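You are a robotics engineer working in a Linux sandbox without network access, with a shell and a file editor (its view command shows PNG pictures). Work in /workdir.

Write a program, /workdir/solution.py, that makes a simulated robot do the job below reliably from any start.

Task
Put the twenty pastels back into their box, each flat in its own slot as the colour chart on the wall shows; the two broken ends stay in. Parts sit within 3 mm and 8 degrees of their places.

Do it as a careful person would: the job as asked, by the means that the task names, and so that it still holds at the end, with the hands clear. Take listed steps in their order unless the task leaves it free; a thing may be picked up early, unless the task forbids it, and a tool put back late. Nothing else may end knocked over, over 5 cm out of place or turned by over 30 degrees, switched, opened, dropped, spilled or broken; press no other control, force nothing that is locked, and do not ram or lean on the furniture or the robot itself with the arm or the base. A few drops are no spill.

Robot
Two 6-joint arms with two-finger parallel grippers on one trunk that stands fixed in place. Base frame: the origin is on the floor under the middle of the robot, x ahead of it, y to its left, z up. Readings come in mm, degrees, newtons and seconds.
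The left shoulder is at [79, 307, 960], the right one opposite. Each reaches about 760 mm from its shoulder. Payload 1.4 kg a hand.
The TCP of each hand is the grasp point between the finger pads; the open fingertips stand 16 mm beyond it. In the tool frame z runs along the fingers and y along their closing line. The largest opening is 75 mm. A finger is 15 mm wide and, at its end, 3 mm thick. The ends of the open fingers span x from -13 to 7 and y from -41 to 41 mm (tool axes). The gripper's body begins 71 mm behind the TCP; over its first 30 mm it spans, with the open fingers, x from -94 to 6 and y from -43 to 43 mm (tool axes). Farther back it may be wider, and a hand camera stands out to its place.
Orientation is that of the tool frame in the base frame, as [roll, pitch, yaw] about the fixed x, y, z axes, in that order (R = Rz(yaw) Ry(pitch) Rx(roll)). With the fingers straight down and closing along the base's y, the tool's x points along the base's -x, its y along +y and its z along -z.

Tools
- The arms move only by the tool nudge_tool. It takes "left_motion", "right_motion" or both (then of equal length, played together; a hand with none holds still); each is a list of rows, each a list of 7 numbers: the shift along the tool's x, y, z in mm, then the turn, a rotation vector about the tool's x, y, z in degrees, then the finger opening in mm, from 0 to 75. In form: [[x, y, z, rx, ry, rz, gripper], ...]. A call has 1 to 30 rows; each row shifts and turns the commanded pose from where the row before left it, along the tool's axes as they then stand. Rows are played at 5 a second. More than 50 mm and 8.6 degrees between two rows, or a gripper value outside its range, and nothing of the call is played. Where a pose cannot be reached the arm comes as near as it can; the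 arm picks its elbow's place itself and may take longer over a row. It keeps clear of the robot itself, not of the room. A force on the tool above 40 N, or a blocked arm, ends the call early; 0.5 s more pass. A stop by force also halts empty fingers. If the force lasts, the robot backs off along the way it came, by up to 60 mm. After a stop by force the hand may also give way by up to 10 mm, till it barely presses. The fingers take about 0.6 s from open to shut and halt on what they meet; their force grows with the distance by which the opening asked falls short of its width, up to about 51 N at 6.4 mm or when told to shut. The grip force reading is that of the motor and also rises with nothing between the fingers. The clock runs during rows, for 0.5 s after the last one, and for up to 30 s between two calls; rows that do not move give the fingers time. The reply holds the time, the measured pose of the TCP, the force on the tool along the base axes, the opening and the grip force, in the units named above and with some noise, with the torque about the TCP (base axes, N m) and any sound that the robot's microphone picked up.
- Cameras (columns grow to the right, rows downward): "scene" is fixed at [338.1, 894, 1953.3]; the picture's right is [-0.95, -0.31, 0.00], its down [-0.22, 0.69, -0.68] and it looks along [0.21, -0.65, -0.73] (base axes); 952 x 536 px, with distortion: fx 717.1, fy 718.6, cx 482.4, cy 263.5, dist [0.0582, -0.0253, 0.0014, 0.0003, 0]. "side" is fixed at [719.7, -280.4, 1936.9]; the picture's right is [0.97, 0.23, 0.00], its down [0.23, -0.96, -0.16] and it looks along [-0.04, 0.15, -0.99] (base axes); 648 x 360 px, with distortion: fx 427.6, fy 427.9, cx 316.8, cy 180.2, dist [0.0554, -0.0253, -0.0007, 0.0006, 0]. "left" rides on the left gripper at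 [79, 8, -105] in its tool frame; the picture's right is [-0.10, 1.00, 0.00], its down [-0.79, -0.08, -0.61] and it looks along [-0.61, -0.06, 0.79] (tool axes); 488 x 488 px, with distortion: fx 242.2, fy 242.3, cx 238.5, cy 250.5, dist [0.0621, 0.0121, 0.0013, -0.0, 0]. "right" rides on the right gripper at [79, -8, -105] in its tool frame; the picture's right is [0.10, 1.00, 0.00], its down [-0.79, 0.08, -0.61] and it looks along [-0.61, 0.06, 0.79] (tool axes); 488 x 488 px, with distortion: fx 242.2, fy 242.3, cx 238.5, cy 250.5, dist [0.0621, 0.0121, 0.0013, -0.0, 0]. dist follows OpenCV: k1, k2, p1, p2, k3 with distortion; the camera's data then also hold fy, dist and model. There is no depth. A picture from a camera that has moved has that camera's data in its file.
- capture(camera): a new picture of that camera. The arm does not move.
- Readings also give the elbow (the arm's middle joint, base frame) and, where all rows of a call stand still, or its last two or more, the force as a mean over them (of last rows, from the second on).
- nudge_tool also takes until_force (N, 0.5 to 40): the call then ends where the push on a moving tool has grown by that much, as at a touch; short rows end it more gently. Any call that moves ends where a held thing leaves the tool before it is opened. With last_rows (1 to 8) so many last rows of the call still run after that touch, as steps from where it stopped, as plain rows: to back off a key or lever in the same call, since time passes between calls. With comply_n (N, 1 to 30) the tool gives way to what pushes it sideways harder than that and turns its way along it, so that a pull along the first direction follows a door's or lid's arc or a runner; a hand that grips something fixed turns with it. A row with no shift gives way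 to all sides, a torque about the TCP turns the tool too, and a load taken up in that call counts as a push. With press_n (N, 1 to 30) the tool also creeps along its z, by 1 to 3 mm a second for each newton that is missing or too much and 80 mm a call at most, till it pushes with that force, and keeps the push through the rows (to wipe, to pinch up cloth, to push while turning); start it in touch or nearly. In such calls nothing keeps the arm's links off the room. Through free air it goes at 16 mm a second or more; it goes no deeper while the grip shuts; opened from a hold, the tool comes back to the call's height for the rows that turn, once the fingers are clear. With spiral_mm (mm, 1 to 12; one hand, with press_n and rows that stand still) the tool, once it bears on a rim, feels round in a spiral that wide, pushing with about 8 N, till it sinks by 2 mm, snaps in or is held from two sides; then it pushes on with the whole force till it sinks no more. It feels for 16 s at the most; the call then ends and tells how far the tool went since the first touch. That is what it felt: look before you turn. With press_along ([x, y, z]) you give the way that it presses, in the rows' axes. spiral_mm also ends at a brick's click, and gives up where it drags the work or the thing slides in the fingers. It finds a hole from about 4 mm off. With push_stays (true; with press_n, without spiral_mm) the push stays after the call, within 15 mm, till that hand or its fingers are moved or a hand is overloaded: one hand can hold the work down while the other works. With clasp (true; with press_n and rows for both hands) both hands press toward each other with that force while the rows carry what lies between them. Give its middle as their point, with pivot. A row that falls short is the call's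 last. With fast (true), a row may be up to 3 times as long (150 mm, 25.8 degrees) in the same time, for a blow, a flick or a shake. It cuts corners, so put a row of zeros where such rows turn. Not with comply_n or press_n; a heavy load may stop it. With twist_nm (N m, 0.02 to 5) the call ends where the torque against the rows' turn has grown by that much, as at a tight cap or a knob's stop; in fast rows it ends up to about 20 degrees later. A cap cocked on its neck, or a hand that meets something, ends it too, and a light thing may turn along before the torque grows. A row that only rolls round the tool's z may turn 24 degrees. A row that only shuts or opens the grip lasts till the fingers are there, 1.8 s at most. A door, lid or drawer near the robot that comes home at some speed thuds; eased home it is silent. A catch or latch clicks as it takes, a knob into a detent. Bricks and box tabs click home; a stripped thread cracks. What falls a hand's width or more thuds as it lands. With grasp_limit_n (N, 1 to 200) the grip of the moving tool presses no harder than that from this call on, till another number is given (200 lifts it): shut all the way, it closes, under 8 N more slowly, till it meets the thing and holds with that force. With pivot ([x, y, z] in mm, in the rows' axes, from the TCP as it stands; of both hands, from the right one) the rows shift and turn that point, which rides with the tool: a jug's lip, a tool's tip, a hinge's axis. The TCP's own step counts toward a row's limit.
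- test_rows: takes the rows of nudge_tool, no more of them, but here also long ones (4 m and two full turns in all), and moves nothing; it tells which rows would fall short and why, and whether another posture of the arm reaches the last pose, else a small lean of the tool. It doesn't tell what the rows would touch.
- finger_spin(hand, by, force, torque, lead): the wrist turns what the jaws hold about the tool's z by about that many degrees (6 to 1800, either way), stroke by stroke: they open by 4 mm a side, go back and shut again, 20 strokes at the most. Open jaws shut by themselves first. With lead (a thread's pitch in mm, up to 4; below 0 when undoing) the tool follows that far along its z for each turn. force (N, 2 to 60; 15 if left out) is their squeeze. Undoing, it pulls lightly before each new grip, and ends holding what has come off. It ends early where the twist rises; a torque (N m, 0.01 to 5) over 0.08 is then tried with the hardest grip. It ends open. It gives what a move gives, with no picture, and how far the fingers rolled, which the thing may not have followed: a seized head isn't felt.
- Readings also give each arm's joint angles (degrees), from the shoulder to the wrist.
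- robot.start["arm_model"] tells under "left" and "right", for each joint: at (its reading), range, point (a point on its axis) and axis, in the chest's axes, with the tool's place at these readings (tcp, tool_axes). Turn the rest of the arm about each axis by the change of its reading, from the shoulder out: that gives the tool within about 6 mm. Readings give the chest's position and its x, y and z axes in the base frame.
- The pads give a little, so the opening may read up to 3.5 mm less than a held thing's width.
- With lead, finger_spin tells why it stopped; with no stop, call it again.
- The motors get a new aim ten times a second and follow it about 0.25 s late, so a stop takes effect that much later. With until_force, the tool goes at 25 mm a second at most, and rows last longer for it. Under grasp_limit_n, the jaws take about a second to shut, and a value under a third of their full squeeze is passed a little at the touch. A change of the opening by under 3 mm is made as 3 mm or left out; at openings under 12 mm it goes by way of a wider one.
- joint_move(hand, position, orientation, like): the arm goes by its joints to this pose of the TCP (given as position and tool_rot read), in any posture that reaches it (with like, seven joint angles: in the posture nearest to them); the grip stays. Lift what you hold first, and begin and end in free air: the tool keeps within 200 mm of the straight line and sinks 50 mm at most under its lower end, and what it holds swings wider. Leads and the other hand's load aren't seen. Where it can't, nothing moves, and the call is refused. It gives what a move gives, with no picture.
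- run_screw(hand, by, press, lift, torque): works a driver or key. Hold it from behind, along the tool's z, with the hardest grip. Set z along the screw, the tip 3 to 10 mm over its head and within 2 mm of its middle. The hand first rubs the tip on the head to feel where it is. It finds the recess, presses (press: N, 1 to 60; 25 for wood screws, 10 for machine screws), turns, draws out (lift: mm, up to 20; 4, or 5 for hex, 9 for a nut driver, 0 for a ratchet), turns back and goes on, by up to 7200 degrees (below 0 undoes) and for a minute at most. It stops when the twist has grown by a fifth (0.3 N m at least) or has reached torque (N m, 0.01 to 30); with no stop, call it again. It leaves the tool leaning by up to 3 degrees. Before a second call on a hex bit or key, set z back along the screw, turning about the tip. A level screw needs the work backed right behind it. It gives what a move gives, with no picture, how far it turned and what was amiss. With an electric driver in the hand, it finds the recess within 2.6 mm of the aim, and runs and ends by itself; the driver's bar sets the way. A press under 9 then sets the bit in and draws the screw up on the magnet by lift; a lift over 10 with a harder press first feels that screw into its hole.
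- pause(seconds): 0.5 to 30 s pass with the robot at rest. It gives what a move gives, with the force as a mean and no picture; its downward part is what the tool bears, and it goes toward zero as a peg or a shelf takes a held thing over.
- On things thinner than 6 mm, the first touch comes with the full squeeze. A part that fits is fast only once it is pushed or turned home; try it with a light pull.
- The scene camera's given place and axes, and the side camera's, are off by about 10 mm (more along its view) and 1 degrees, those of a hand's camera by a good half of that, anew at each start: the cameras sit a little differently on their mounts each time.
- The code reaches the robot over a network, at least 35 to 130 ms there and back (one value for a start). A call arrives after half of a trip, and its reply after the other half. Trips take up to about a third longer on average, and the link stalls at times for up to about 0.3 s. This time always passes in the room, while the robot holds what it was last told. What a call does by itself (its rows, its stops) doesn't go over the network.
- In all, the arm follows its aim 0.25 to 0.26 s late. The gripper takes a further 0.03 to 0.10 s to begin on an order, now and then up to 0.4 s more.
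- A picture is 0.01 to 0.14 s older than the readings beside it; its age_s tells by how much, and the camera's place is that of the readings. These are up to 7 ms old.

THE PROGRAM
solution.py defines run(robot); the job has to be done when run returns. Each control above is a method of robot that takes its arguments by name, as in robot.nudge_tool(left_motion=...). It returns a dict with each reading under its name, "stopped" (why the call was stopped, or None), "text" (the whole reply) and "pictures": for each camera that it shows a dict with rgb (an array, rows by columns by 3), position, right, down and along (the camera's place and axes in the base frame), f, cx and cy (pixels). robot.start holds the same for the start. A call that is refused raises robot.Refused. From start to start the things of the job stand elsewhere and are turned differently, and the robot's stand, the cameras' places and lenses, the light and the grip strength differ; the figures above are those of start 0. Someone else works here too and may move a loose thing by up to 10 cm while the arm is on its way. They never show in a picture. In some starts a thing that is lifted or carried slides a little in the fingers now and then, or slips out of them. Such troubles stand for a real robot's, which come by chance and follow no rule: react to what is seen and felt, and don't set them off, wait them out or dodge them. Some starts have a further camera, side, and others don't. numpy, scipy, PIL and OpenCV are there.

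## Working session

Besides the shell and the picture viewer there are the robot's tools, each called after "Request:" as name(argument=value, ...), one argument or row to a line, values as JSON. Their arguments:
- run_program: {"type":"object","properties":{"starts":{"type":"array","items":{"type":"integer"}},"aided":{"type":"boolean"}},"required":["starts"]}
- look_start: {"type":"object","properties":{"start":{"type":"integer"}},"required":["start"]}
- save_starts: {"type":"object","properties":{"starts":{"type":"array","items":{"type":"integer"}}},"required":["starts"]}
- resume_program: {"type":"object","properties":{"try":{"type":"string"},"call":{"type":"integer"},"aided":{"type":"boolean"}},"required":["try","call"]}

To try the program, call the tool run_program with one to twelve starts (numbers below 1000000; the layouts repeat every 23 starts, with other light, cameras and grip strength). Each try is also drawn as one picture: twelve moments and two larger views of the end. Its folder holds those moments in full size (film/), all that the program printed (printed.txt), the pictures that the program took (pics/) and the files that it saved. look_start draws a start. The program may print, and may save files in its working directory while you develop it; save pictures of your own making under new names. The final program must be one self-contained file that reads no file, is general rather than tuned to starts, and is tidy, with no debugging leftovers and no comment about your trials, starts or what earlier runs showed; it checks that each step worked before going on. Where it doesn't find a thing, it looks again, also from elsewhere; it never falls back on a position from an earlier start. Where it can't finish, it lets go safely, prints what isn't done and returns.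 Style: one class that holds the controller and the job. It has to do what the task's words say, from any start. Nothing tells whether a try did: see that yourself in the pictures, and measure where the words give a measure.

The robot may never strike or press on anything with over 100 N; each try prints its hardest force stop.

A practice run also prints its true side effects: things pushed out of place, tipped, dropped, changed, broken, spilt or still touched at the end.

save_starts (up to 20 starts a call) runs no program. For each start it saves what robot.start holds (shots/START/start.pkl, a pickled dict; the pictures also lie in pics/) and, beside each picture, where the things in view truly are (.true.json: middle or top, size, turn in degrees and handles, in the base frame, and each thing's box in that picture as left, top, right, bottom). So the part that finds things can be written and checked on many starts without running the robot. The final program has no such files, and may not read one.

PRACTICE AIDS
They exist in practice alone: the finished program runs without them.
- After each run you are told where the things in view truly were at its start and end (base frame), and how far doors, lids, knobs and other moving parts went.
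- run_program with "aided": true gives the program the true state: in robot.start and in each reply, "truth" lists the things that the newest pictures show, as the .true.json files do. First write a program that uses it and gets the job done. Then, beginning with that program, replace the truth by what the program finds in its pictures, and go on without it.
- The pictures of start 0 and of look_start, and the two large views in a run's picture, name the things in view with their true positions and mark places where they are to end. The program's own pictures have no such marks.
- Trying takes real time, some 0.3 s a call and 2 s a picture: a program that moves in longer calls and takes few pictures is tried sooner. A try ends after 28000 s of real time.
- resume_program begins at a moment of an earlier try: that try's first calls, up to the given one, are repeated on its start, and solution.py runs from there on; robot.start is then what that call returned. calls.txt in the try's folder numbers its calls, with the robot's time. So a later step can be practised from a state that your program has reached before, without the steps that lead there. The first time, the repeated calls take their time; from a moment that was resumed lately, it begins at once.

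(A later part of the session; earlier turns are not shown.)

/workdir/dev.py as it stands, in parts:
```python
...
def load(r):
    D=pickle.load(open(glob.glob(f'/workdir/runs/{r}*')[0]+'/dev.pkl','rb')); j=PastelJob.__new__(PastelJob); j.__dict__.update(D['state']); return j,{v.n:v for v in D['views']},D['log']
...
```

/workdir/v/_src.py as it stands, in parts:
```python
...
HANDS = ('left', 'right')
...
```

```bash
cd /workdir; grep -v '^\.\.\.' runs/023*/printed.txt | cut -c1-190
```

```text
empty 7.2 ['7.8/0(1.0)', '7.5/0(1.0)', '7.0/0(1.0)', '8.2/0', '6.2/0', '6.4/0']
empty 8.6 ['8.8/0(1.0)', '7.7/0(1.0)', '9.3/0(1.0)', '8.6/0', '9.3/0', '8.6/0']
new sienna [1.68 1.53 0.95]
26 7.2 1 200 9.3/20(1.5) 9.4/15(1.0) 9.3/20(1.5) 9.4/15(1.0) 9.3/21(1.5) 9.4/15(1.0) 9.3/20(1.5)
26 8.2 1 200 9.1/31(1.0) 9.8/8(1.0) 9.4/12(1.0) 9.1/30(1.2) 9.8/7(1.0) 9.4/12(1.0) 9.1/30(1.3)
13.5 7.2 1 200 9.4/17(0.8) 9.3/20(1.6) 9.4/15(1.2) 9.3/20(1.5) 9.4/15(1.0) 9.3/20(1.5) 9.4/15(0.8)
13.5 8.2 1 200 9.1/30(0.8) 9.8/8(1.0) 9.4/11(0.8) 9.1/29(1.0) 9.8/8(1.0) 9.4/11(1.0) 9.1/29(1.2)
26 7.2 5 200 9.4/17 9.3/20 9.4/15 9.3/21 9.4/15
[323 0s] HEARD crash
new red [-1.05 -0.33 -1.46]
26 6.0 1 7 9.1/23(2.0) 9.1/25(2.0) BROKE 9.1/30(2.0) 9.1/26(2.0) 9.1/26(2.0) 9.1/26(2.0)
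26 0 1 7 9.1/25(2.0) 9.1/26(2.0) 9.1/26(2.0) 9.1/44(1.9)>9.8/7 9.1/29(2.0) 9.1/26(2.0) 9.8/7(2.6)
14 7.0 1 12 9.3/21(1.1) 9.8/8(1.0) 9.3/21(0.8) 9.4/15(1.2) 9.4/13(1.1) 9.4/13(1.2) 9.6/10(1.0)
```

```bash
cd /workdir; cat > t85.py <<'E'
from dev import *
for run in sys.argv[1:]:
    j,V,L=load(run)
    for h in HANDS:
        prev=75; out=[]
        for n,name,k,r in L:
            rows=k.get(h+'_motion')
            if rows:
                o=[round(x[6],1) for x in rows]
                if o[-1]!=prev or len(set(o))>1:
                    out.append(f"[{r[h+'_gripper_force']:.0f}]" if o[-1]==7.2 else f"{o[-1]:.0f}:{r[h+'_gripper_width']-o[-1]:+.1f}" if o[-1] and len(out)<26 and 'v' in os.environ else '0' if not o[-1] else '')
                prev=o[-1]
        print(run[-3:],h,' '.join(filter(None,out)))
E
python3 t85.py 020_start119 020_start120 020_start122 020_start123 021_start122 | sed 's/0 0/0/g'; v=1 python3 t85.py 020_start122 | cut -c1-300
```

```text
119 left [36] [35] 0 [37] 0 0 [36] 0 [35]
119 right [16] [17] [36] [34] [33] [16] [16] 0 [35] 0 [35] 0 0 [34] [36] 0 [35] 0 [34] 0 [36] 0 [35] 0 [35] 0 [35] 0 [36] 0 0 [3] [17] 0 [34] 0 0 [0] [0] [2] [14] 0 [35] 0 0 [26] [0]
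120 left [15] [14] [14] 0 [35] 0 [33] 0 [34] 0 [34] 0 [34] 0 [35] 0 0 [34] [15] 0 [13] 0 [33] 0 0 [34] [33] 0 [16] 0
120 right [35] [34] [0] [17] 0 [34] 0 [34] 0 0 [0] [34] 0 [34] 0 [34] 0 [32] [34] 0 [13] 0 0
122 left [32] [14] 0 [31] 0 0
122 right [32] [31] [32] [32] [32] [33] 0 0 [0] [0] [33] 0 [31] 0 [33] 0 [32] 0 [33] 0 0 [0] [33] 0 [32] 0 [0] [16] 0 0 [0] [0] [20] 0 [33] 0 0 [0] [0] [34] [20] 0 0 [31] 0 [32] 0 [35] 0 [0]
123 left [16] [14] [17] [12] 0 [34] 0 [33] 0 [35] 0 [33] 0 [33] 0 [33] 0 [34] 0 [36] [34] 0 [0] [16] 0 [35] 0
123 right [15] [14] [15] [15] [15] 0 [34] 0 [33] 0 [34] 0 0 [33] [34] 0 [35] 0 0 [15] 0 [34] 0 [33] 0 [34] [34]
122 left [20] [16] [35]
122 right [33] [32] [32] [33] [32] [32] [34] [31] [31] [31] [32]
122 left 30:+0.2 75:+0.0 30:+0.6 [32] 25:+0.0 75:-0.1 30:+0.2 [14] 16:+0.2 0 0 30:+0.1 [31] 16:-0.2 0 0 0 75:-0.1
122 right 30:+0.4 [32] 25:+0.0 30:+0.1 [31] 25:+0.0 30:+0.1 [32] 25:+0.0 30:-0.1 [32] 25:+0.0 30:+0.1 [32] 25:+0.0 75:-0.3 64:-0.3 75:-0.3 30:-0.1 [33] 16:+0.2 0 0 0 21:+0.0 [0] [0] [33] 0 0 [31] 0 0 [33] 0 0 [32] 0 0 [33] 0 0 0 [0] [33] 0 0 [32] 0 0 [0] [16] 0 0 0 [0] [0] [20] 0 0 [33] 0 0 0 [0] [0
```

```bash
cd /workdir; ls; wc -l p*.py consts.py harness.py
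```

```text
consts.py
dev.py
e1.py
e2.py
e3.py
exp_base.py
free.pkl
harness.py
kin.py
mk.py
old
p0_head.py
p1_arm.py
p2_calib.py
p3_pastel.py
p4_box.py
p5_move.py
p6_plan.py
p7_act.py
p8_job.py
past.pkl
pics
pr.sh
runs
sfm.py
sfm17.pkl
shots
solution.py
start0
summ.py
t1.py
t10.py
t11.py
t12.py
t13.py
t14.py
t15.py
t16.py
t17.py
t18.py
t19.py
t2.py
t20.py
t21.py
t22.py
t23.py
t24.py
t25.py
t26.py
t27.py
t28.py
t29.py
t3.py
t30.py
t31.py
t32.py
t33.py
t34.py
t35.py
t36.py
t37.py
t38.py
t39.py
t4.py
t40.py
t41.py
t42.py
t43.py
t44.py
t45.py
t46.py
t47.py
t48.py
t49.py
t5.py
t50.py
t51.py
t52.py
t53.py
t54.py
t55.py
t56.py
t57.py
t6.py
t60.py
t61.py
t62.py
t63.py
t64.py
t65.py
t66.py
t67.py
t7.py
t70.py
t71.py
t72.py
t73.py
t74.py
t75.py
t76.py
t77.py
t78.py
t79.py
t8.py
t80.py
t81.py
t82.py
t83.py
t84.py
t85.py
t9.py
v
x1.py
x2.py
x3.py
x4.py
x5.py
x6.py
x7.py
x8.py
x9.py
   99 p0_head.py
  107 p1_arm.py
  163 p2_calib.py
  154 p3_pastel.py
  110 p4_box.py
  150 p5_move.py
  164 p6_plan.py
  249 p7_act.py
  121 p8_job.py
   67 consts.py
   45 harness.py
 1429 total
```

```bash
cd /workdir; cat p0_head.py consts.py p1_arm.py
```

```text
"""Put twenty pastels back into their box, each into the slot that the colour chart gives it."""
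from itertools import product
from types import SimpleNamespace as Record

import cv2
import numpy as np
from scipy.ndimage import distance_transform_edt, gaussian_filter1d, map_coordinates, maximum_filter1d
from scipy.optimize import linear_sum_assignment
from scipy.spatial.transform import Rotation

HANDS = ('left', 'right')
JOINTS = [0, 1, 3, 4, 5, 6]     # the readings that belong to real joints
TABLE = 760.0                   # the calibration makes this the height of the table top
DOWN = np.diag([-1.0, 1.0, -1.0])


def turn(vector):
    return cv2.Rodrigues(np.asarray(vector, float))[0]


def turn_of(matrix):
    return Rotation.from_matrix(matrix).as_rotvec()


def frame(rotation=np.eye(3), position=(0, 0, 0)):
    result = np.eye(4)
    result[:3, :3], result[:3, 3] = rotation, position
    return result


def twist(values):
    """Frame from a shift in mm and a rotation vector in degrees."""
    return frame(turn(np.radians(values[3:])), values[:3])


def flat(x, y, yaw, z=TABLE):
    return twist([x, y, z, 0, 0, yaw])


def raised(pose, rise):
    return frame(position=(0, 0, rise)) @ pose


def height_of(pose):
    return pose[2, 3] - TABLE


def yaw_of(pose):
    return np.degrees(np.arctan2(pose[1, 0], pose[0, 0]))


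def flattened(pose):
    return flat(*pose[:2, 3], yaw_of(pose))


def apply(pose, points):
    return np.asarray(points, float) @ pose[:3, :3].T + pose[:3, 3]


def apart(a, b):
    return np.hypot(*(a[:2, 3] - b[:2, 3]))


def inverse(pose):
    return frame(pose[:3, :3].T, -pose[:3, :3].T @ pose[:3, 3])


def tool_pose(position, yaw, lean=0.0, roll=0.0):
    """Fingers down; at yaw 0 the camera is on the robot's side and a lean points the fingers away from it."""
    return frame(Rotation.from_euler('ZYX', [yaw, -lean, roll], degrees=True).as_matrix() @ DOWN, position)


def fit(residuals, x, scale, rounds, steps=1e-3):
    """Gauss-Newton; residuals(x) gives the data's misfit, weighted against outliers, and the priors' misfit."""
    x = np.array(x, float)
    for width in np.broadcast_to(scale, rounds):
        data, prior = residuals(x)
        now = np.r_[data, prior]
        slope = np.array([(np.concatenate(residuals(x + step)) - now) / steps for step in steps * np.eye(len(x))])
        weight = np.r_[1 / (1 + (data / width) ** 2), np.ones(len(prior))]
        x -= np.linalg.solve((slope * weight) @ slope.T, (slope * weight) @ now)
    return x


class Mishap(Exception):
    """A step didn't work out."""


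class PastelJob:
    def __init__(self, robot):
        self.robot = robot
        self.arms = [self.make_arm(hand) for hand in HANDS]
        self.pastels = [Record(index=k, name=name, colour=np.array(colour), length=length, worn=name == 'black',
                               size=min(slot_length - 1.4, length + 5), slot=np.array([x, y]), slot_length=slot_length,
                               pose=None, last=None, misses=[], home=False, tries=0)
                        for k, (name, colour, length, x, y, slot_length) in enumerate(CHART)]
        self.home = self.box = self.work = self.grid = self.room = None
        self.busy, self.box_lost = self.arms[0], False

GAMMA = 2.2

# The hand. Its frame here is that of the TCP moved to the ends of the fingers.
TIP = 16.0
TIP_SPAN = 78.0                 # between the middles of the open fingertips
TIP_CORNER = (6.3, 0, -2.7)     # the place between the fingertips' corners that the hand's camera sees
FINGER = np.array([[(7, 0, 0), (-6, 0, 0), (7, 3, 0), (-6, 3, 0), (9, 0, -30), (8, 7, -30), (-27, 0, -30), (-27, 7, -30)],
                   [(9, 0, -30), (8, 7, -30), (-27, 0, -30), (-27, 7, -30), (11, 0, -85), (6, 27, -66), (6, 27, -85),
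                    (-55, 0, -66)]], float)

# The arm's errors: its foot's pose, joint offsets, sag, backlash and the camera's pose on the hand.
ERROR_SPREAD = np.r_[8, 8, 6, 1, 1, 1.5, 2, 2, 3, 3, 3, 0.5, 0.5, 0.4, [0.06] * 6, [0.4] * 3, [0.6] * 3]
ERROR_MEAN = np.r_[0, 0, 0, 0, -0.5, 0, [0] * 5, 0.5, 0, 0.5, 0.2, 0.06, 0, 0.05, 0.07, 0.07, [0] * 6]
VIEW_SPREAD = np.array([1.2, 1.2, 0.3, 0.25, 0.25, 0.6])

STRAIGHT_ELBOW = 28.0           # the elbow is kept bent beyond this reading
LAG = np.array([0.38, 1.2, 0.95, 0.95, 0.68, 0.62])     # degrees by which friction stops each joint short of its aim
STIFFNESS = np.array([1400, 1400, 1400, 175, 175, 175])     # N mm a degree
CARRY = 60.0                    # height of the fingertips on the way across the table
WOOD = np.array([0.39, 0.56])

# Poses for looking over the table, for the right arm: bearing, distance, height, yaw from the bearing, lean, roll.
SURVEY = [(-16, 400, 124, 100, -10, 0), (-16, 490, 124, 100, 0, 0), (32, 490, 124, 100, -10, 0),
          (32, 400, 124, 100, -10, 0), (24, 450, 124, 50, 0, 0), (22, 568, 106, 0, 30, 0),
          (32, 450, 124, -100, -10, 0), (28, 460, 44, -70, 0, 12), (0, 400, 124, -100, -10, 0),
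          (8, 400, 124, -50, -10, 0), (-8, 400, 124, -50, -10, 0), (14, 440, 44, 10, 0, 0)]
REST = (-30, 300, 175, 0, 0, 0)

# The box: x runs to its far end, y to its left.
BOX = np.array([101.9, 63.8])   # half of its length and of its width
RIM, FOAM, FLOOR, SLOT_WIDTH = 22.0, 15.7, 6.0, 10.8

EDGE_STEP = 0.25
BOX_SPREAD = np.array([8, 8, 1.2, 0.6, 0.6, 8])

SIDE = 10.0
HUE_SCALE = np.diag([1 / 0.11, 1 / 0.2])
# The chart, column by column from the back: name, tones against the wood, length, and the slot's x, y and length.
CHART = [
    ('yellow', (-0.39, 0.32, 0.32), 54, 88.2, 30.5, 55.3),
    ('light green', (-1.48, -0.20, 0.05), 52, 68.6, 29.9, 54.8),
    ('teal', (-2.70, -0.60, -0.33), 50, 49.3, 29.9, 53.5),
    ('dark green', (-1.65, -0.61, -0.53), 53, 30.5, 28.9, 56.3),
    ('sky blue', (-2.29, -1.03, -0.25), 52, 10.8, 29.0, 55.0),
    ('royal blue', (-1.46, -1.43, -0.38), 51, -8.9, 28.6, 54.6),
    ('navy blue', (-0.84, -1.04, -0.52), 51, -28.8, 28.6, 55.2),
    ('umber', (-0.37, -0.54, -0.41), 51, -48.3, 29.1, 54.5),
    ('dark grey', (-0.52, -0.69, -0.59), 51, -67.6, 28.3, 54.9),
    ('black', (-0.51, -0.69, -0.74), 41, -87.0, 27.7, 54.8),
    ('white', (-0.49, -0.60, 0.70), 34, 87.5, -21.8, 35.4),
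    ('ochre', (-0.28, -0.14, 0.40), 34, 68.2, -23.6, 37.8),
    ('peach', (-0.29, -0.41, 0.60), 53, 48.9, -32.2, 54.5),
    ('light orange', (-0.06, 0.65, 0.13), 52, 29.4, -33.2, 53.7),
    ('dark orange', (0.24, 0.13, 0.09), 52, 9.4, -33.1, 53.8),
    ('red', (0.74, -0.53, -0.02), 52, -10.4, -33.0, 54.5),
    ('magenta', (0.49, -1.32, 0.19), 51, -29.9, -33.6, 52.5),
    ('violet', (-0.21, -1.45, -0.01), 51, -49.0, -33.9, 52.2),
    ('sienna', (0.12, -0.29, -0.11), 49, -69.1, -33.8, 51.8),
    ('dark brown', (-0.08, -0.50, -0.34), 49, -88.9, -33.6, 52.1),
]

BITE = 4.3                      # how far a held pastel stands out below the fingertips
SQUEEZE = 2.8                   # the fingers are asked to shut this much beyond a pastel's width; much more crushes it
LEANS = (0, 8, -8, 15, -15, 22, 28)
DROP = 9.0                      # a pastel enters its slot with its outer end this much lower,
BACK = 6.5                      # and this far from the slot's end
BEHIND = 16.0                   # the fingers that shove it home start this far from the slot's other end
    # ------------------------------------------------------------------ kinematics

    def make_arm(self, hand):
        start = self.robot.start
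        model = start['arm_model'][hand]
        axes, origin = np.array(start['chest axes']).T, np.array(start['chest position'])
        axis = np.array(model['axis'])[JOINTS] @ axes.T
        arm = Record(hand=hand, side=1 if hand == 'left' else -1, at=np.array(model['at'])[JOINTS],
                     limits=np.array(model['range'], float)[JOINTS],
                     point=np.array(model['point'])[JOINTS] @ axes.T + origin,
                     axis=axis / np.linalg.norm(axis, axis=1)[:, None],
                     tool=frame(Rotation.from_matrix(axes @ np.array(model['tool_axes']).T).as_matrix(),
                                axes @ np.array(model['tcp']) + origin),
                     errors=ERROR_MEAN, opening=75.0)
        picture = start['pictures'][hand]
        arm.mount = inverse(self.read_pose(arm, start)) @ self.picture_pose(picture)
        arm.eye = frame(position=(0, 0, -TIP)) @ arm.mount
        arm.focal = np.array([picture['f'], picture.get('fy', picture['f'])])
        arm.centre = np.array([picture['cx'], picture['cy']])
        arm.size = picture['rgb'].shape[:2]
        arm.dist = np.array(picture.get('dist', np.zeros(5)), float)
        arm.q = arm.aim = self.read_joints(arm, start)
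        arm.slack, arm.lag, arm.wood, arm.held = np.zeros(6), LAG, WOOD, None
        tool, points, axes = self.chain(arm, np.array([0, 0, 90, 90, 90, 0]))
        wrist = np.r_[points[5, :2], points[4, 2]]
        arm.wrist = apply(inverse(tool), wrist)
        arm.links = np.diff([*points[:4], wrist], axis=0)[:, [0, 2]]
        arm.signs = np.sign([axes[0, 2], 1, 1, 1, axes[4, 0], axes[5, 2]])
        return arm

    @staticmethod
    def read_pose(arm, reply):
        return frame(Rotation.from_euler('xyz', reply[arm.hand + '_tool_rot'], degrees=True).as_matrix(),
                     reply[arm.hand + '_position'])

    @staticmethod
    def picture_pose(picture):
        axes = np.array([picture[name] for name in ('right', 'down', 'along')]).T
        return frame(Rotation.from_matrix(axes).as_matrix(), picture['position'])

    def read_joints(self, arm, reply):
        return self.refine_joints(arm, np.array(reply[arm.hand + '_joint angles'])[JOINTS], self.read_pose(arm, reply))

    def refine_joints(self, arm, coarse, pose):
        """Joint angles made to agree with a pose reading, which has finer steps."""
        end, points, axes = self.chain(arm, coarse)
        slope = self.jacobian(end, points, axes)
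        return coarse + np.linalg.solve(slope.T @ slope + 0.05 * np.eye(6), slope.T @ self.gap(end, pose))

    @staticmethod
    def chain(arm, q):
        """The tool's pose as the motors read it, with a point on each joint's axis and that axis."""
        rotation, shift, points, axes = np.eye(3), np.zeros(3), [], []
        for point, axis, angle in zip(arm.point, arm.axis, np.radians(q - arm.at)):
            points.append(rotation @ point + shift)
            axes.append(rotation @ axis)
            rotation = rotation @ turn(axis * angle)
            shift = points[-1] - rotation @ point
        return frame(rotation, shift) @ arm.tool, np.array(points), np.array(axes)

    @staticmethod
    def jacobian(end, points, axes):
        return np.radians(np.vstack([np.cross(axes, end[:3, 3] - points).T, 200 * axes.T]))

    @staticmethod
    def gap(pose, goal):
        return np.r_[goal[:3, 3] - pose[:3, 3], 200 * turn_of(goal[:3, :3] @ pose[:3, :3].T)]

    def tip_pose(self, arm, q, slack=np.zeros(6), errors=None):
        """Where the point between the fingertips truly is: the readings corrected for offsets, sag and backlash."""
        base, offsets, sag, backlash, _ = np.split(arm.errors if errors is None else errors, [6, 11, 14, 20])
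        shoulder, elbow, wrist = np.sin(np.radians(np.cumsum(q[1:4])))
        load = np.array([0.55 * shoulder + 0.35 * elbow + 0.1 * wrist, 0.75 * elbow + 0.25 * wrist, wrist])
        true = q + np.r_[0, offsets] + np.r_[0, sag * load, 0, 0] + backlash * slack
        foot = frame(position=arm.point[0])
        return foot @ twist(base) @ inverse(foot) @ self.chain(arm, true)[0] @ frame(position=(0, 0, TIP))

    def camera_pose(self, arm, q, slack=np.zeros(6), errors=None):
        errors = arm.errors if errors is None else errors
        return self.tip_pose(arm, q, slack, errors) @ twist(errors[20:]) @ arm.eye

    @staticmethod
    def ideal_joints(arm, tool):
        """Joint angles for a pose of the TCP, elbow up, or those that stretch the arm toward it."""
        x, y, z = apply(tool, arm.wrist) - arm.point[0]
        bearing = np.arctan2(y, x)
        pitch, roll, spin = Rotation.from_matrix(turn((0, 0, -bearing)) @ tool[:3, :3] @ DOWN).as_euler('YXZ')
        shoulder, upper, fore, hand = arm.links
        reach = np.array([np.hypot(x, y), z]) - shoulder - hand[1] * np.array([np.sin(pitch), np.cos(pitch)])
        a, b, c = np.linalg.norm([upper, fore, reach], axis=1)
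        bend = np.arccos(np.clip((c * c - a * a - b * b) / (2 * a * b), -1, 1))
        first = np.arctan2(*reach) - np.arctan2(b * np.sin(bend), a + b * np.cos(bend))
        second = bend - np.arctan2(*fore)
        return np.degrees([bearing, first, second, pitch - first - second, roll, spin]) * arm.signs + (0, 0, 90, 90, 90, 0)

    def nearest_joints(self, arm, tip, slack=np.zeros(6)):
        tool = tip @ frame(position=(0, 0, -TIP))
        for _ in range(3):
            q = self.ideal_joints(arm, tool)
            tool = self.chain(arm, q)[0] @ inverse(self.tip_pose(arm, q, slack)) @ tip
        return self.ideal_joints(arm, tool)

    def ease(self, arm, tip):
        """How many degrees the joints have to spare at this pose of the fingertips; below zero it is out of reach."""
        q = self.nearest_joints(arm, tip)
        return min(*(q - arm.limits[:, 0] - 3), *(arm.limits[:, 1] - 3 - q), (q[2] - STRAIGHT_ELBOW) / 2)
```

```bash
cd /workdir; cat p2_calib.py p3_pastel.py
```

```text
    # ------------------------------------------------------------------ camera geometry

    @staticmethod
    def pixels(view, points):
        """Pixel positions of points of the room."""
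        local = (np.asarray(points, float) - view.pose[:3, 3]) @ view.pose[:3, :3]
        n = np.clip(local[..., :2] / np.maximum(local[..., 2:], 1.0), -3, 3)
        k1, k2, p1, p2, _ = view.arm.dist
        x, y = n[..., 0], n[..., 1]
        r2 = x * x + y * y
        gain = 1 + k1 * np.minimum(r2, 2.5) + k2 * np.minimum(r2, 2.5) ** 2
        bent = np.stack([x * gain + 2 * p1 * x * y + p2 * (r2 + 2 * x * x),
                         y * gain + 2 * p2 * x * y + p1 * (r2 + 2 * y * y)], -1)
        return bent * view.arm.focal + view.arm.centre

    @staticmethod
    def rays(arm, pixels):
        """Directions, in the camera's axes, of the rays through these pixels."""
        bent = (np.asarray(pixels, float).reshape(-1, 1, 2) - arm.centre) / arm.focal
        n = cv2.undistortPoints(bent, np.eye(3), arm.dist)[:, 0]
        return np.c_[n, np.ones(len(n))]

    @staticmethod
    def hits(pose, rays, height):
        """Where rays from a camera at this pose meet the level plane of that height."""
        way = rays @ pose[:3, :3].T
        return pose[:3, 3] + way * ((height - pose[2, 3]) / np.minimum(way[:, 2], -1e-3))[:, None]

    def plan_view(self, view, image, plane, size, step):
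        """The image laid on a plane: rows along its x, columns along its y, and which of its pixels are in sight."""
        a, b = [np.arange(-half, half + step / 2, step) for half in size]
        grid = apply(plane, np.stack(np.broadcast_arrays(a[:, None], b[None, :], 0.0), -1))
        where = self.pixels(view, grid).astype(np.float32)
        return (cv2.remap(image, where, None, cv2.INTER_CUBIC), cv2.remap(view.clear, where, None, cv2.INTER_NEAREST) > 0,
                grid)

    # ------------------------------------------------------------------ calibration

    def wood_features(self, view):
        """Marks in the table's grain: their rays, rough places and descriptors."""
        step, half = 0.8, 280
        plane = flat(*view.pose[:2, 3], 0)
        image, clear, _ = self.plan_view(view, view.rgb, plane, (half, half), step)
        image = image.astype(np.float32)
        wood = (clear & (image[..., 0] > 1.4 * image[..., 2]) & (image[..., 0] > 55)).astype(np.float32)
        level = np.log(image[..., :2].sum(2) + 10) * wood
        fine, broad = [cv2.GaussianBlur(level, (0, 0), s) / (cv2.GaussianBlur(wood, (0, 0), s) + 1e-3) for s in (0.9, 8)]
        grain = np.clip(128 + 900 * (fine - broad) * wood, 0, 255).astype(np.uint8)
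        marks, descriptors = cv2.SIFT_create(1500, contrastThreshold=0.02, edgeThreshold=15).detectAndCompute(
            grain, cv2.erode(wood.astype(np.uint8), np.ones((11, 11))))
        if len(marks) < 20:
            return None
        places = apply(plane, [((m.pt[1] - 0.25) * step - half, (m.pt[0] - 0.25) * step - half, 0) for m in marks])
        return Record(rays=apply(inverse(view.pose), places), places=places[:, :2], descriptors=descriptors)

    @staticmethod
    def match_features(a, b, gate):
        near = ((a.places[:, None] - b.places[None]) ** 2).sum(2) < gate ** 2
        found = cv2.BFMatcher().knnMatch(a.descriptors, b.descriptors, 2, near.astype(np.uint8))
        pairs = np.array([(m[0].queryIdx, m[0].trainIdx) for m in found
                          if len(m) == 2 and m[0].distance < 0.8 * m[1].distance])
        if len(pairs) < 12:
            return None
        mapping, good = cv2.findHomography(a.places[pairs[:, 0]], b.places[pairs[:, 1]], cv2.RANSAC, 1.5)
        if mapping is None or good.sum() < 10:
            return None
        pairs = pairs[good[:, 0] > 0]
        return pairs[np.linspace(0, len(pairs) - 1, min(len(pairs), 60)).astype(int)]

    def align_views(self, views):
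        """Move the cameras till all views agree on where the marks of the grain lie; gives each view's mark count."""
        marks = [self.wood_features(view) for view in views]
        owner, rays = [], []
        for i, a in enumerate(marks):
            for j, b in enumerate(marks[:i]):
                pairs = self.match_features(a, b, 90) if a and b else None
                if pairs is not None:
                    owner += [(i, j)] * len(pairs)
                    rays += list(np.stack([a.rays[pairs[:, 0]], b.rays[pairs[:, 1]]], 1))
        if not owner:
            return np.zeros(len(views))
        owner, rays = np.array(owner), np.array(rays)

        def mismatch(shifts, extra):
            poses = np.array([view.pose @ twist(shift) for view, shift in zip(views, shifts)])[owner]
            poses = poses @ np.array([twist(extra[:6]), twist(extra[6:])])
            way = np.einsum('nkij,nkj->nki', poses[..., :3, :3], rays)
            way *= (TABLE - poses[..., 2:3, 3]) / way[..., 2:]
            spots = poses[..., :2, 3] + way[..., :2]
            return (spots[:, 0] - spots[:, 1]) * 240 / np.linalg.norm(way, axis=2).mean(1)[:, None]

        shifts = np.zeros((len(views), 6))
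        stiffness = np.tile([0.05, 0.05, 0.05, 0.2, 0.2, 0.2], len(views)) ** 2
        columns = (owner[:, :, None] * 6 + np.arange(6)).reshape(-1, 12)
        for width in (30, 15, 6, 3, 1.5, 1, 0.7, 0.7, 0.7, 0.7):
            misfit = mismatch(shifts, np.zeros(12))
            slope = np.stack([(mismatch(shifts, step) - misfit) / 1e-3 for step in 1e-3 * np.eye(12)], 2)
            weight = 1 / (1 + (misfit ** 2).sum(1) / width ** 2)
            normal, push = np.diag(stiffness), stiffness * shifts.ravel()
            np.add.at(normal, (columns[:, :, None], columns[:, None]), np.einsum('n,nai,naj->nij', weight, slope, slope))
            np.add.at(push, columns, np.einsum('n,nai,na->ni', weight, slope, misfit))
            shifts -= np.linalg.solve(normal, push).reshape(-1, 6)
        for view, shift in zip(views, shifts):
            view.pose = view.pose @ twist(shift)
        return np.bincount(owner[weight > 0.3].ravel(), minlength=len(views))

    def calibrate(self, views):
        """Fit each arm's errors to the aligned views; gives the views that could be aligned."""
        views = [view for view, count in zip(views, self.align_views(views)) if count >= 60]
        middle = np.array([450, 0, TABLE])

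        def scaled(pose, percent):
            return frame(pose[:3, :3], middle + (pose[:3, 3] - middle) * (1 + percent / 100))

        def misfit(x):
            errors = dict(zip(HANDS, x[1:].reshape(2, -1)))
            gaps = [self.gap(self.camera_pose(view.arm, view.q, view.slack, errors[view.arm.hand]),
                             scaled(view.pose, x[0])) / VIEW_SPREAD for view in views]
            return np.ravel(gaps), np.r_[x[0] / 5, ((x[1:].reshape(2, -1) - ERROR_MEAN) / ERROR_SPREAD).ravel()]

        x = fit(misfit, np.r_[0, ERROR_MEAN, ERROR_MEAN], [100, 20, 5, 3, 3], 5)
        for arm, errors in zip(self.arms, x[1:].reshape(2, -1)):
            arm.errors = errors
        self.dbg = x[0], misfit(x)[0].reshape(-1, 6) * VIEW_SPREAD
        for view in views:
            view.pose = scaled(view.pose, x[0])
        return views

    def find_fingers(self, arm, views):
        """From pictures with the fingers wide open: where the camera sits, going by their tips."""
        level = np.mean([(view.rgb[..., 0] / 255.0) ** GAMMA for view in views], 0).astype(np.float32)
        level = cv2.GaussianBlur(level, (0, 0), 0.7)
        seen = level > 0.3 * np.median(level[:180])
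        seen[:170], seen[340:] = True, False
        _, parts = cv2.connectedComponents((~seen).astype(np.uint8))
        hidden = parts == parts[-1, 0]
        tips = []
        for first, last in ((120, 240), (240, 360)):
            rows, columns = np.nonzero(hidden[:300, first:last])
            row, column = rows.min(), int(round(columns[rows <= rows.min() + 1].mean())) + first
            patch = cv2.resize(level[row - 6:row + 7, column - 8:column + 9], None, fx=10, fy=10,
                               interpolation=cv2.INTER_CUBIC)
            rows, columns = np.nonzero(patch < (np.median(patch[:40]) + patch.min()) / 2)
            tips.append((column - 8.45 + columns[rows < rows.min() + 15].mean() / 10, row - 6.45 + rows.min() / 10))
        a, b = self.rays(arm, tips)
        axes = inverse(arm.mount)[:3, :3]
        normal = np.cross(a, b) / np.linalg.norm(np.cross(a, b))
        across = axes[:, 1] - normal * (normal @ axes[:, 1])
        depths = np.linalg.lstsq(np.c_[-a, b], TIP_SPAN * across, rcond=None)[0]
        axes = turn(np.cross(axes[:, 1], across)) @ axes
        arm.eye = frame(position=TIP_CORNER) @ inverse(frame(axes, (depths[0] * a + depths[1] * b) / 2))

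    def clear_mask(self, arm, opening):
        """The pixels that the gripper doesn't hide at this opening."""
        view = Record(arm=arm, pose=arm.eye)
        parts = [(piece + (0, opening / 2, 0)) * (1, side, 1) for piece in FINGER for side in (-1, 1)]
        parts.append([(x, y, -78) for x in (7, -90) for y in (-55, 55)])
        hidden = np.zeros(arm.size, np.uint8)
        for part in parts:
            cv2.fillConvexPoly(hidden, cv2.convexHull(np.int32(np.round(self.pixels(view, part)))), 1)
        hidden[int(0.72 * len(hidden)):] = 1
        return cv2.erode(1 - hidden, np.ones((5, 5)), borderValue=0)

    # ------------------------------------------------------------------ seeing the pastels

    @staticmethod
    def log_tones(view):
        """Per pixel: log(red / green), log(green / blue) and log brightness."""
        level = np.log(cv2.GaussianBlur(view.rgb.astype(np.float32), (0, 0), 0.7) + 6)
        return np.dstack([level[..., 0] - level[..., 1], level[..., 1] - level[..., 2], level.mean(2)])

    def wood_tone(self, view):
        tones = self.log_tones(view)
        wood = (view.clear > 0) & (np.abs(tones[..., :2] - view.arm.wood) < (0.2, 0.35)).all(2)
        return np.median(tones[wood], 0) if wood.sum() > 2000 else np.r_[view.arm.wood, 4.6]

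    def tones(self, view):
        """The picture's tones, relative to the wood's in this camera."""
        if view.tones is None:
            view.tones = np.float32(self.log_tones(view) - np.r_[view.arm.wood, self.wood_tone(view)[2]])
        return view.tones

    @staticmethod
    def corners(length, worn=False):
        """The corners of a pastel; a worn one tapers toward its +x."""
        squares = [(x, y, z) for x in (-length / 2, length / 2 - 16 * worn) for y in (-5, 5) for z in (-5, 5)]
        rings = [(length / 2 - x, radius * np.cos(angle), radius * np.sin(angle))
                 for x, radius in ((8, 4.9), (3, 3.7), (0, 1.3)) for angle in np.arange(8) * np.pi / 4]
        return np.array(squares + rings * worn)

    def blobs(self, view, pastels, plane, half):
        """For each of these pastels, the rough poses of the patches of its hue and size on a square of that plane."""
        tones, clear, grid = self.plan_view(view, self.tones(view), plane, (half, half), 1)
        way = grid - view.pose[:3, 3]
        clear &= np.hypot(way[..., 0], way[..., 1]) < -1.7 * way[..., 2]
        for pastel in pastels:
            off = np.linalg.norm((tones[..., :2] - pastel.colour[:2]) @ HUE_SCALE, axis=2)
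            alike = (clear & (off < 0.45 * np.linalg.norm(pastel.colour[:2] @ HUE_SCALE))
                     & (np.abs(tones[..., 2] - pastel.colour[2] + 0.25) < 0.85))
            _, parts, sizes, _ = cv2.connectedComponentsWithStats(
                cv2.morphologyEx(np.uint8(alike), cv2.MORPH_OPEN, np.ones((4, 4))))
            for label in np.nonzero((sizes[:, 4] > 5 * pastel.length) & (sizes[:, 4] < 32 * pastel.length))[0]:
                part = parts == label
                points = grid[part][:, :2]
                spread, axes = np.linalg.eigh(np.cov(points.T))
                width, length = np.sqrt(12 * spread)
                if width < 28 and -14 < length - pastel.length < 20 and self.unlike(pastel, np.median(tones[part], 0)) < 6:
                    yield pastel, flat(*points.mean(0), np.degrees(np.arctan2(axes[1, 1], axes[0, 1])), plane[2, 3])

    @staticmethod
    def unlike(pastel, colour, length=None):
        """How far a colour and a length are from this pastel's, counted in their usual scatter."""
        off = (colour - pastel.colour) / ((0.03, 0.04, 0.25) + (0.08, 0.08, 0) * np.abs(pastel.colour))
        return np.linalg.norm(np.r_[off, 0 if length is None else (length - pastel.length) / 2.5])

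    def top_colour(self, view, pose, length):
        points = [(x, y, SIDE / 2) for x in np.linspace(-1, 1, 15) * (length / 2 - 7) for y in (-1.5, 0, 1.5)]
        column, row = np.clip(np.round(self.pixels(view, apply(pose, points))), 0, len(view.clear) - 1).astype(int).T
        seen = view.clear[row, column] > 0
        return np.median(self.tones(view)[row[seen], column[seen]], 0) if seen.sum() > 10 else None

    def outline_depth(self, view, pose, shape, where):
        """How many pixels these image points lie within the outline of a shape at this pose."""
        corners = self.pixels(view, apply(pose, shape))
        hull = corners[cv2.convexHull(corners.astype(np.float32), returnPoints=False)[:, 0]]
        sides = np.roll(hull, -1, 0) - hull
        normals = sides[:, ::-1] * (-1, 1) / (np.linalg.norm(sides, axis=1)[:, None] + 1e-9)
        return (where @ normals.T - (hull * normals).sum(1)).min(1)

    def fit_pastel(self, view, pose, length, colour, spread, length_spread, worn=False):
        """Fit a pastel's outline to the pixels of its hue; spread says how freely its pose may change, axis by axis."""
        spread = np.r_[spread, length_spread]
        free = spread > 0
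        change = np.zeros(7)
        for reach in (10, 5):
            start, shape = pose @ twist(change[:6]), self.corners(length + change[6], worn)
            corners = self.pixels(view, apply(start, shape))
            low, high = np.clip([corners.min(0) - reach, corners.max(0) + reach], 0, len(view.clear)).astype(int)
            where = np.stack(np.meshgrid(np.arange(low[0], high[0]), np.arange(low[1], high[1])), -1).reshape(-1, 2)
            where = where[view.clear[where[:, 1], where[:, 0]] > 0]
            depth = self.outline_depth(view, start, shape, where)
            where, depth = where[depth > -reach], depth[depth > -reach]
            if (depth > 0).sum() < 60 or (depth < -2).sum() < 60:
                return None
            hue = self.tones(view)[where[:, 1], where[:, 0], :2] @ HUE_SCALE
            ground = np.median(hue[depth < -2], 0)
            step = colour[:2] @ HUE_SCALE - ground
            share = (hue - ground) @ step / (step @ step + 1e-6)
            stray = np.abs((hue - ground) @ (step[1], -step[0])) / (step @ step + 1e-6)
            share = np.clip(2.2 * share - 0.45, 0, 1) * (stray < 0.6)

            def misfit(x):
                change[free] = x
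                inside = self.outline_depth(view, pose @ twist(change[:6]), self.corners(length + change[6], worn), where)
                return 0.5 + 0.5 * np.tanh(inside / (0.2 * reach)) - share, x / spread[free]

            error = misfit(fit(misfit, change[free], 1.0, 4, 0.02))[0]
        return Record(pose=pose @ twist(change[:6]), length=length + change[6], change=change,
                      misfit=(error ** 2).sum() / (depth > 0).sum(), shown=(depth > 0).sum() / cv2.contourArea(cv2.convexHull(np.float32(corners))))

    def sightings(self, view, pastels, ground):
        """Where things like these pastels lie in this view, on the table or, higher up, on the box."""
        found = []
        for pastel, pose in self.blobs(view, pastels, flat(*view.pose[:2, 3], 0, TABLE + ground + SIDE / 2), 300):
            colour = self.top_colour(view, pose, pastel.length)
            on_box = self.box is not None and self.box_distance(self.box, pose[:3, 3]) < 0
            if colour is None or on_box != (ground > 0) or any(apart(seen.pose, pose) < 8 for seen in found):
                continue
            seen = self.fit_pastel(view, pose, pastel.length, colour, (5, 5, 0, 0, 0, 8), 10)
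            if seen and seen.misfit < (0.4 if on_box else 0.2):
                seen.colour = self.top_colour(view, seen.pose, seen.length)
                way = view.pose[:3, 3] - seen.pose[:3, 3]
                seen.weight = (way[2] / np.linalg.norm(way)) ** 4 * seen.shown ** 2
                if seen.colour is not None and seen.shown > 0.8:
                    found.append(seen)
        return found

    def identify(self, views, ground=0.0):
        """Find the loose pastels in the views and note their poses; one that isn't seen keeps the pose it has."""
        pastels = [pastel for pastel in self.pastels if not pastel.home]
        groups = []
        for seen in sorted((s for view in views for s in self.sightings(view, pastels, ground)), key=lambda s: -s.weight):
            group = next((g for g in groups if apart(g[0].pose, seen.pose) < 11), None)
            if group:
                group.append(seen)
            else:
                groups.append([seen])
        costs = np.full((len(pastels), len(groups) + len(pastels)), 5.0)
        for k, group in enumerate(groups):
            colour, length = np.median([s.colour for s in group[:5]], 0), np.median([s.length for s in group[:5]])
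            unlike = np.array([self.unlike(pastel, colour, length) - 1.5 * self.lies_at(pastel, group[0].pose)
                               for pastel in self.pastels])
            costs[:, k] = (3 * unlike - 2 * unlike.min() + 1 / len(group))[[pastel.index for pastel in pastels]]
        for i, k in zip(*linear_sum_assignment(costs)):
            if k < len(groups):
                pastels[i].pose = groups[k][0].pose

    def lies_at(self, pastel, pose):
        known = self.box @ flat(*pastel.slot, 90, 0) if pastel.home else pastel.pose
        return known is not None and apart(known, pose) < 9 and abs(known[:2, 0] @ pose[:2, 0]) > 0.97

    def find_near(self, view, pastel):
        """The pastel's pose as seen from close by around where it was; None if it isn't there."""
        poses = [pose for _, pose in self.blobs(view, [pastel], flat(*pastel.pose[:2, 3], 0, pastel.pose[2, 3]), 70)]
        for pose in sorted(poses, key=lambda pose: apart(pose, pastel.pose)) + [pastel.pose]:
            colour = self.top_colour(view, pose, pastel.length)
            seen = colour is not None and self.fit_pastel(view, pose, pastel.length, colour, (5, 5, 0, 0, 0, 8), 3)
            if (not seen or seen.misfit > 0.2 or self.unlike(pastel, colour, seen.length) > 4
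                    or any(self.lies_at(other, seen.pose) for other in self.pastels if other is not pastel)):
                continue
            if pastel.worn:
                fits = [self.fit_pastel(view, seen.pose @ flat(0, 0, yaw, 0) @ flat(2, 0, 0, 0), pastel.size - 1, colour,
                                        (5, 5, 0, 0, 0, 8), 0.3, True) for yaw in (0, 180)]
                seen = min(filter(None, fits), key=lambda found: found.misfit, default=seen)
            return seen.pose @ flat(0, 0, 180 * (seen.pose[:2, 0] @ pastel.pose[:2, 0] < 0), 0)
        return None
```

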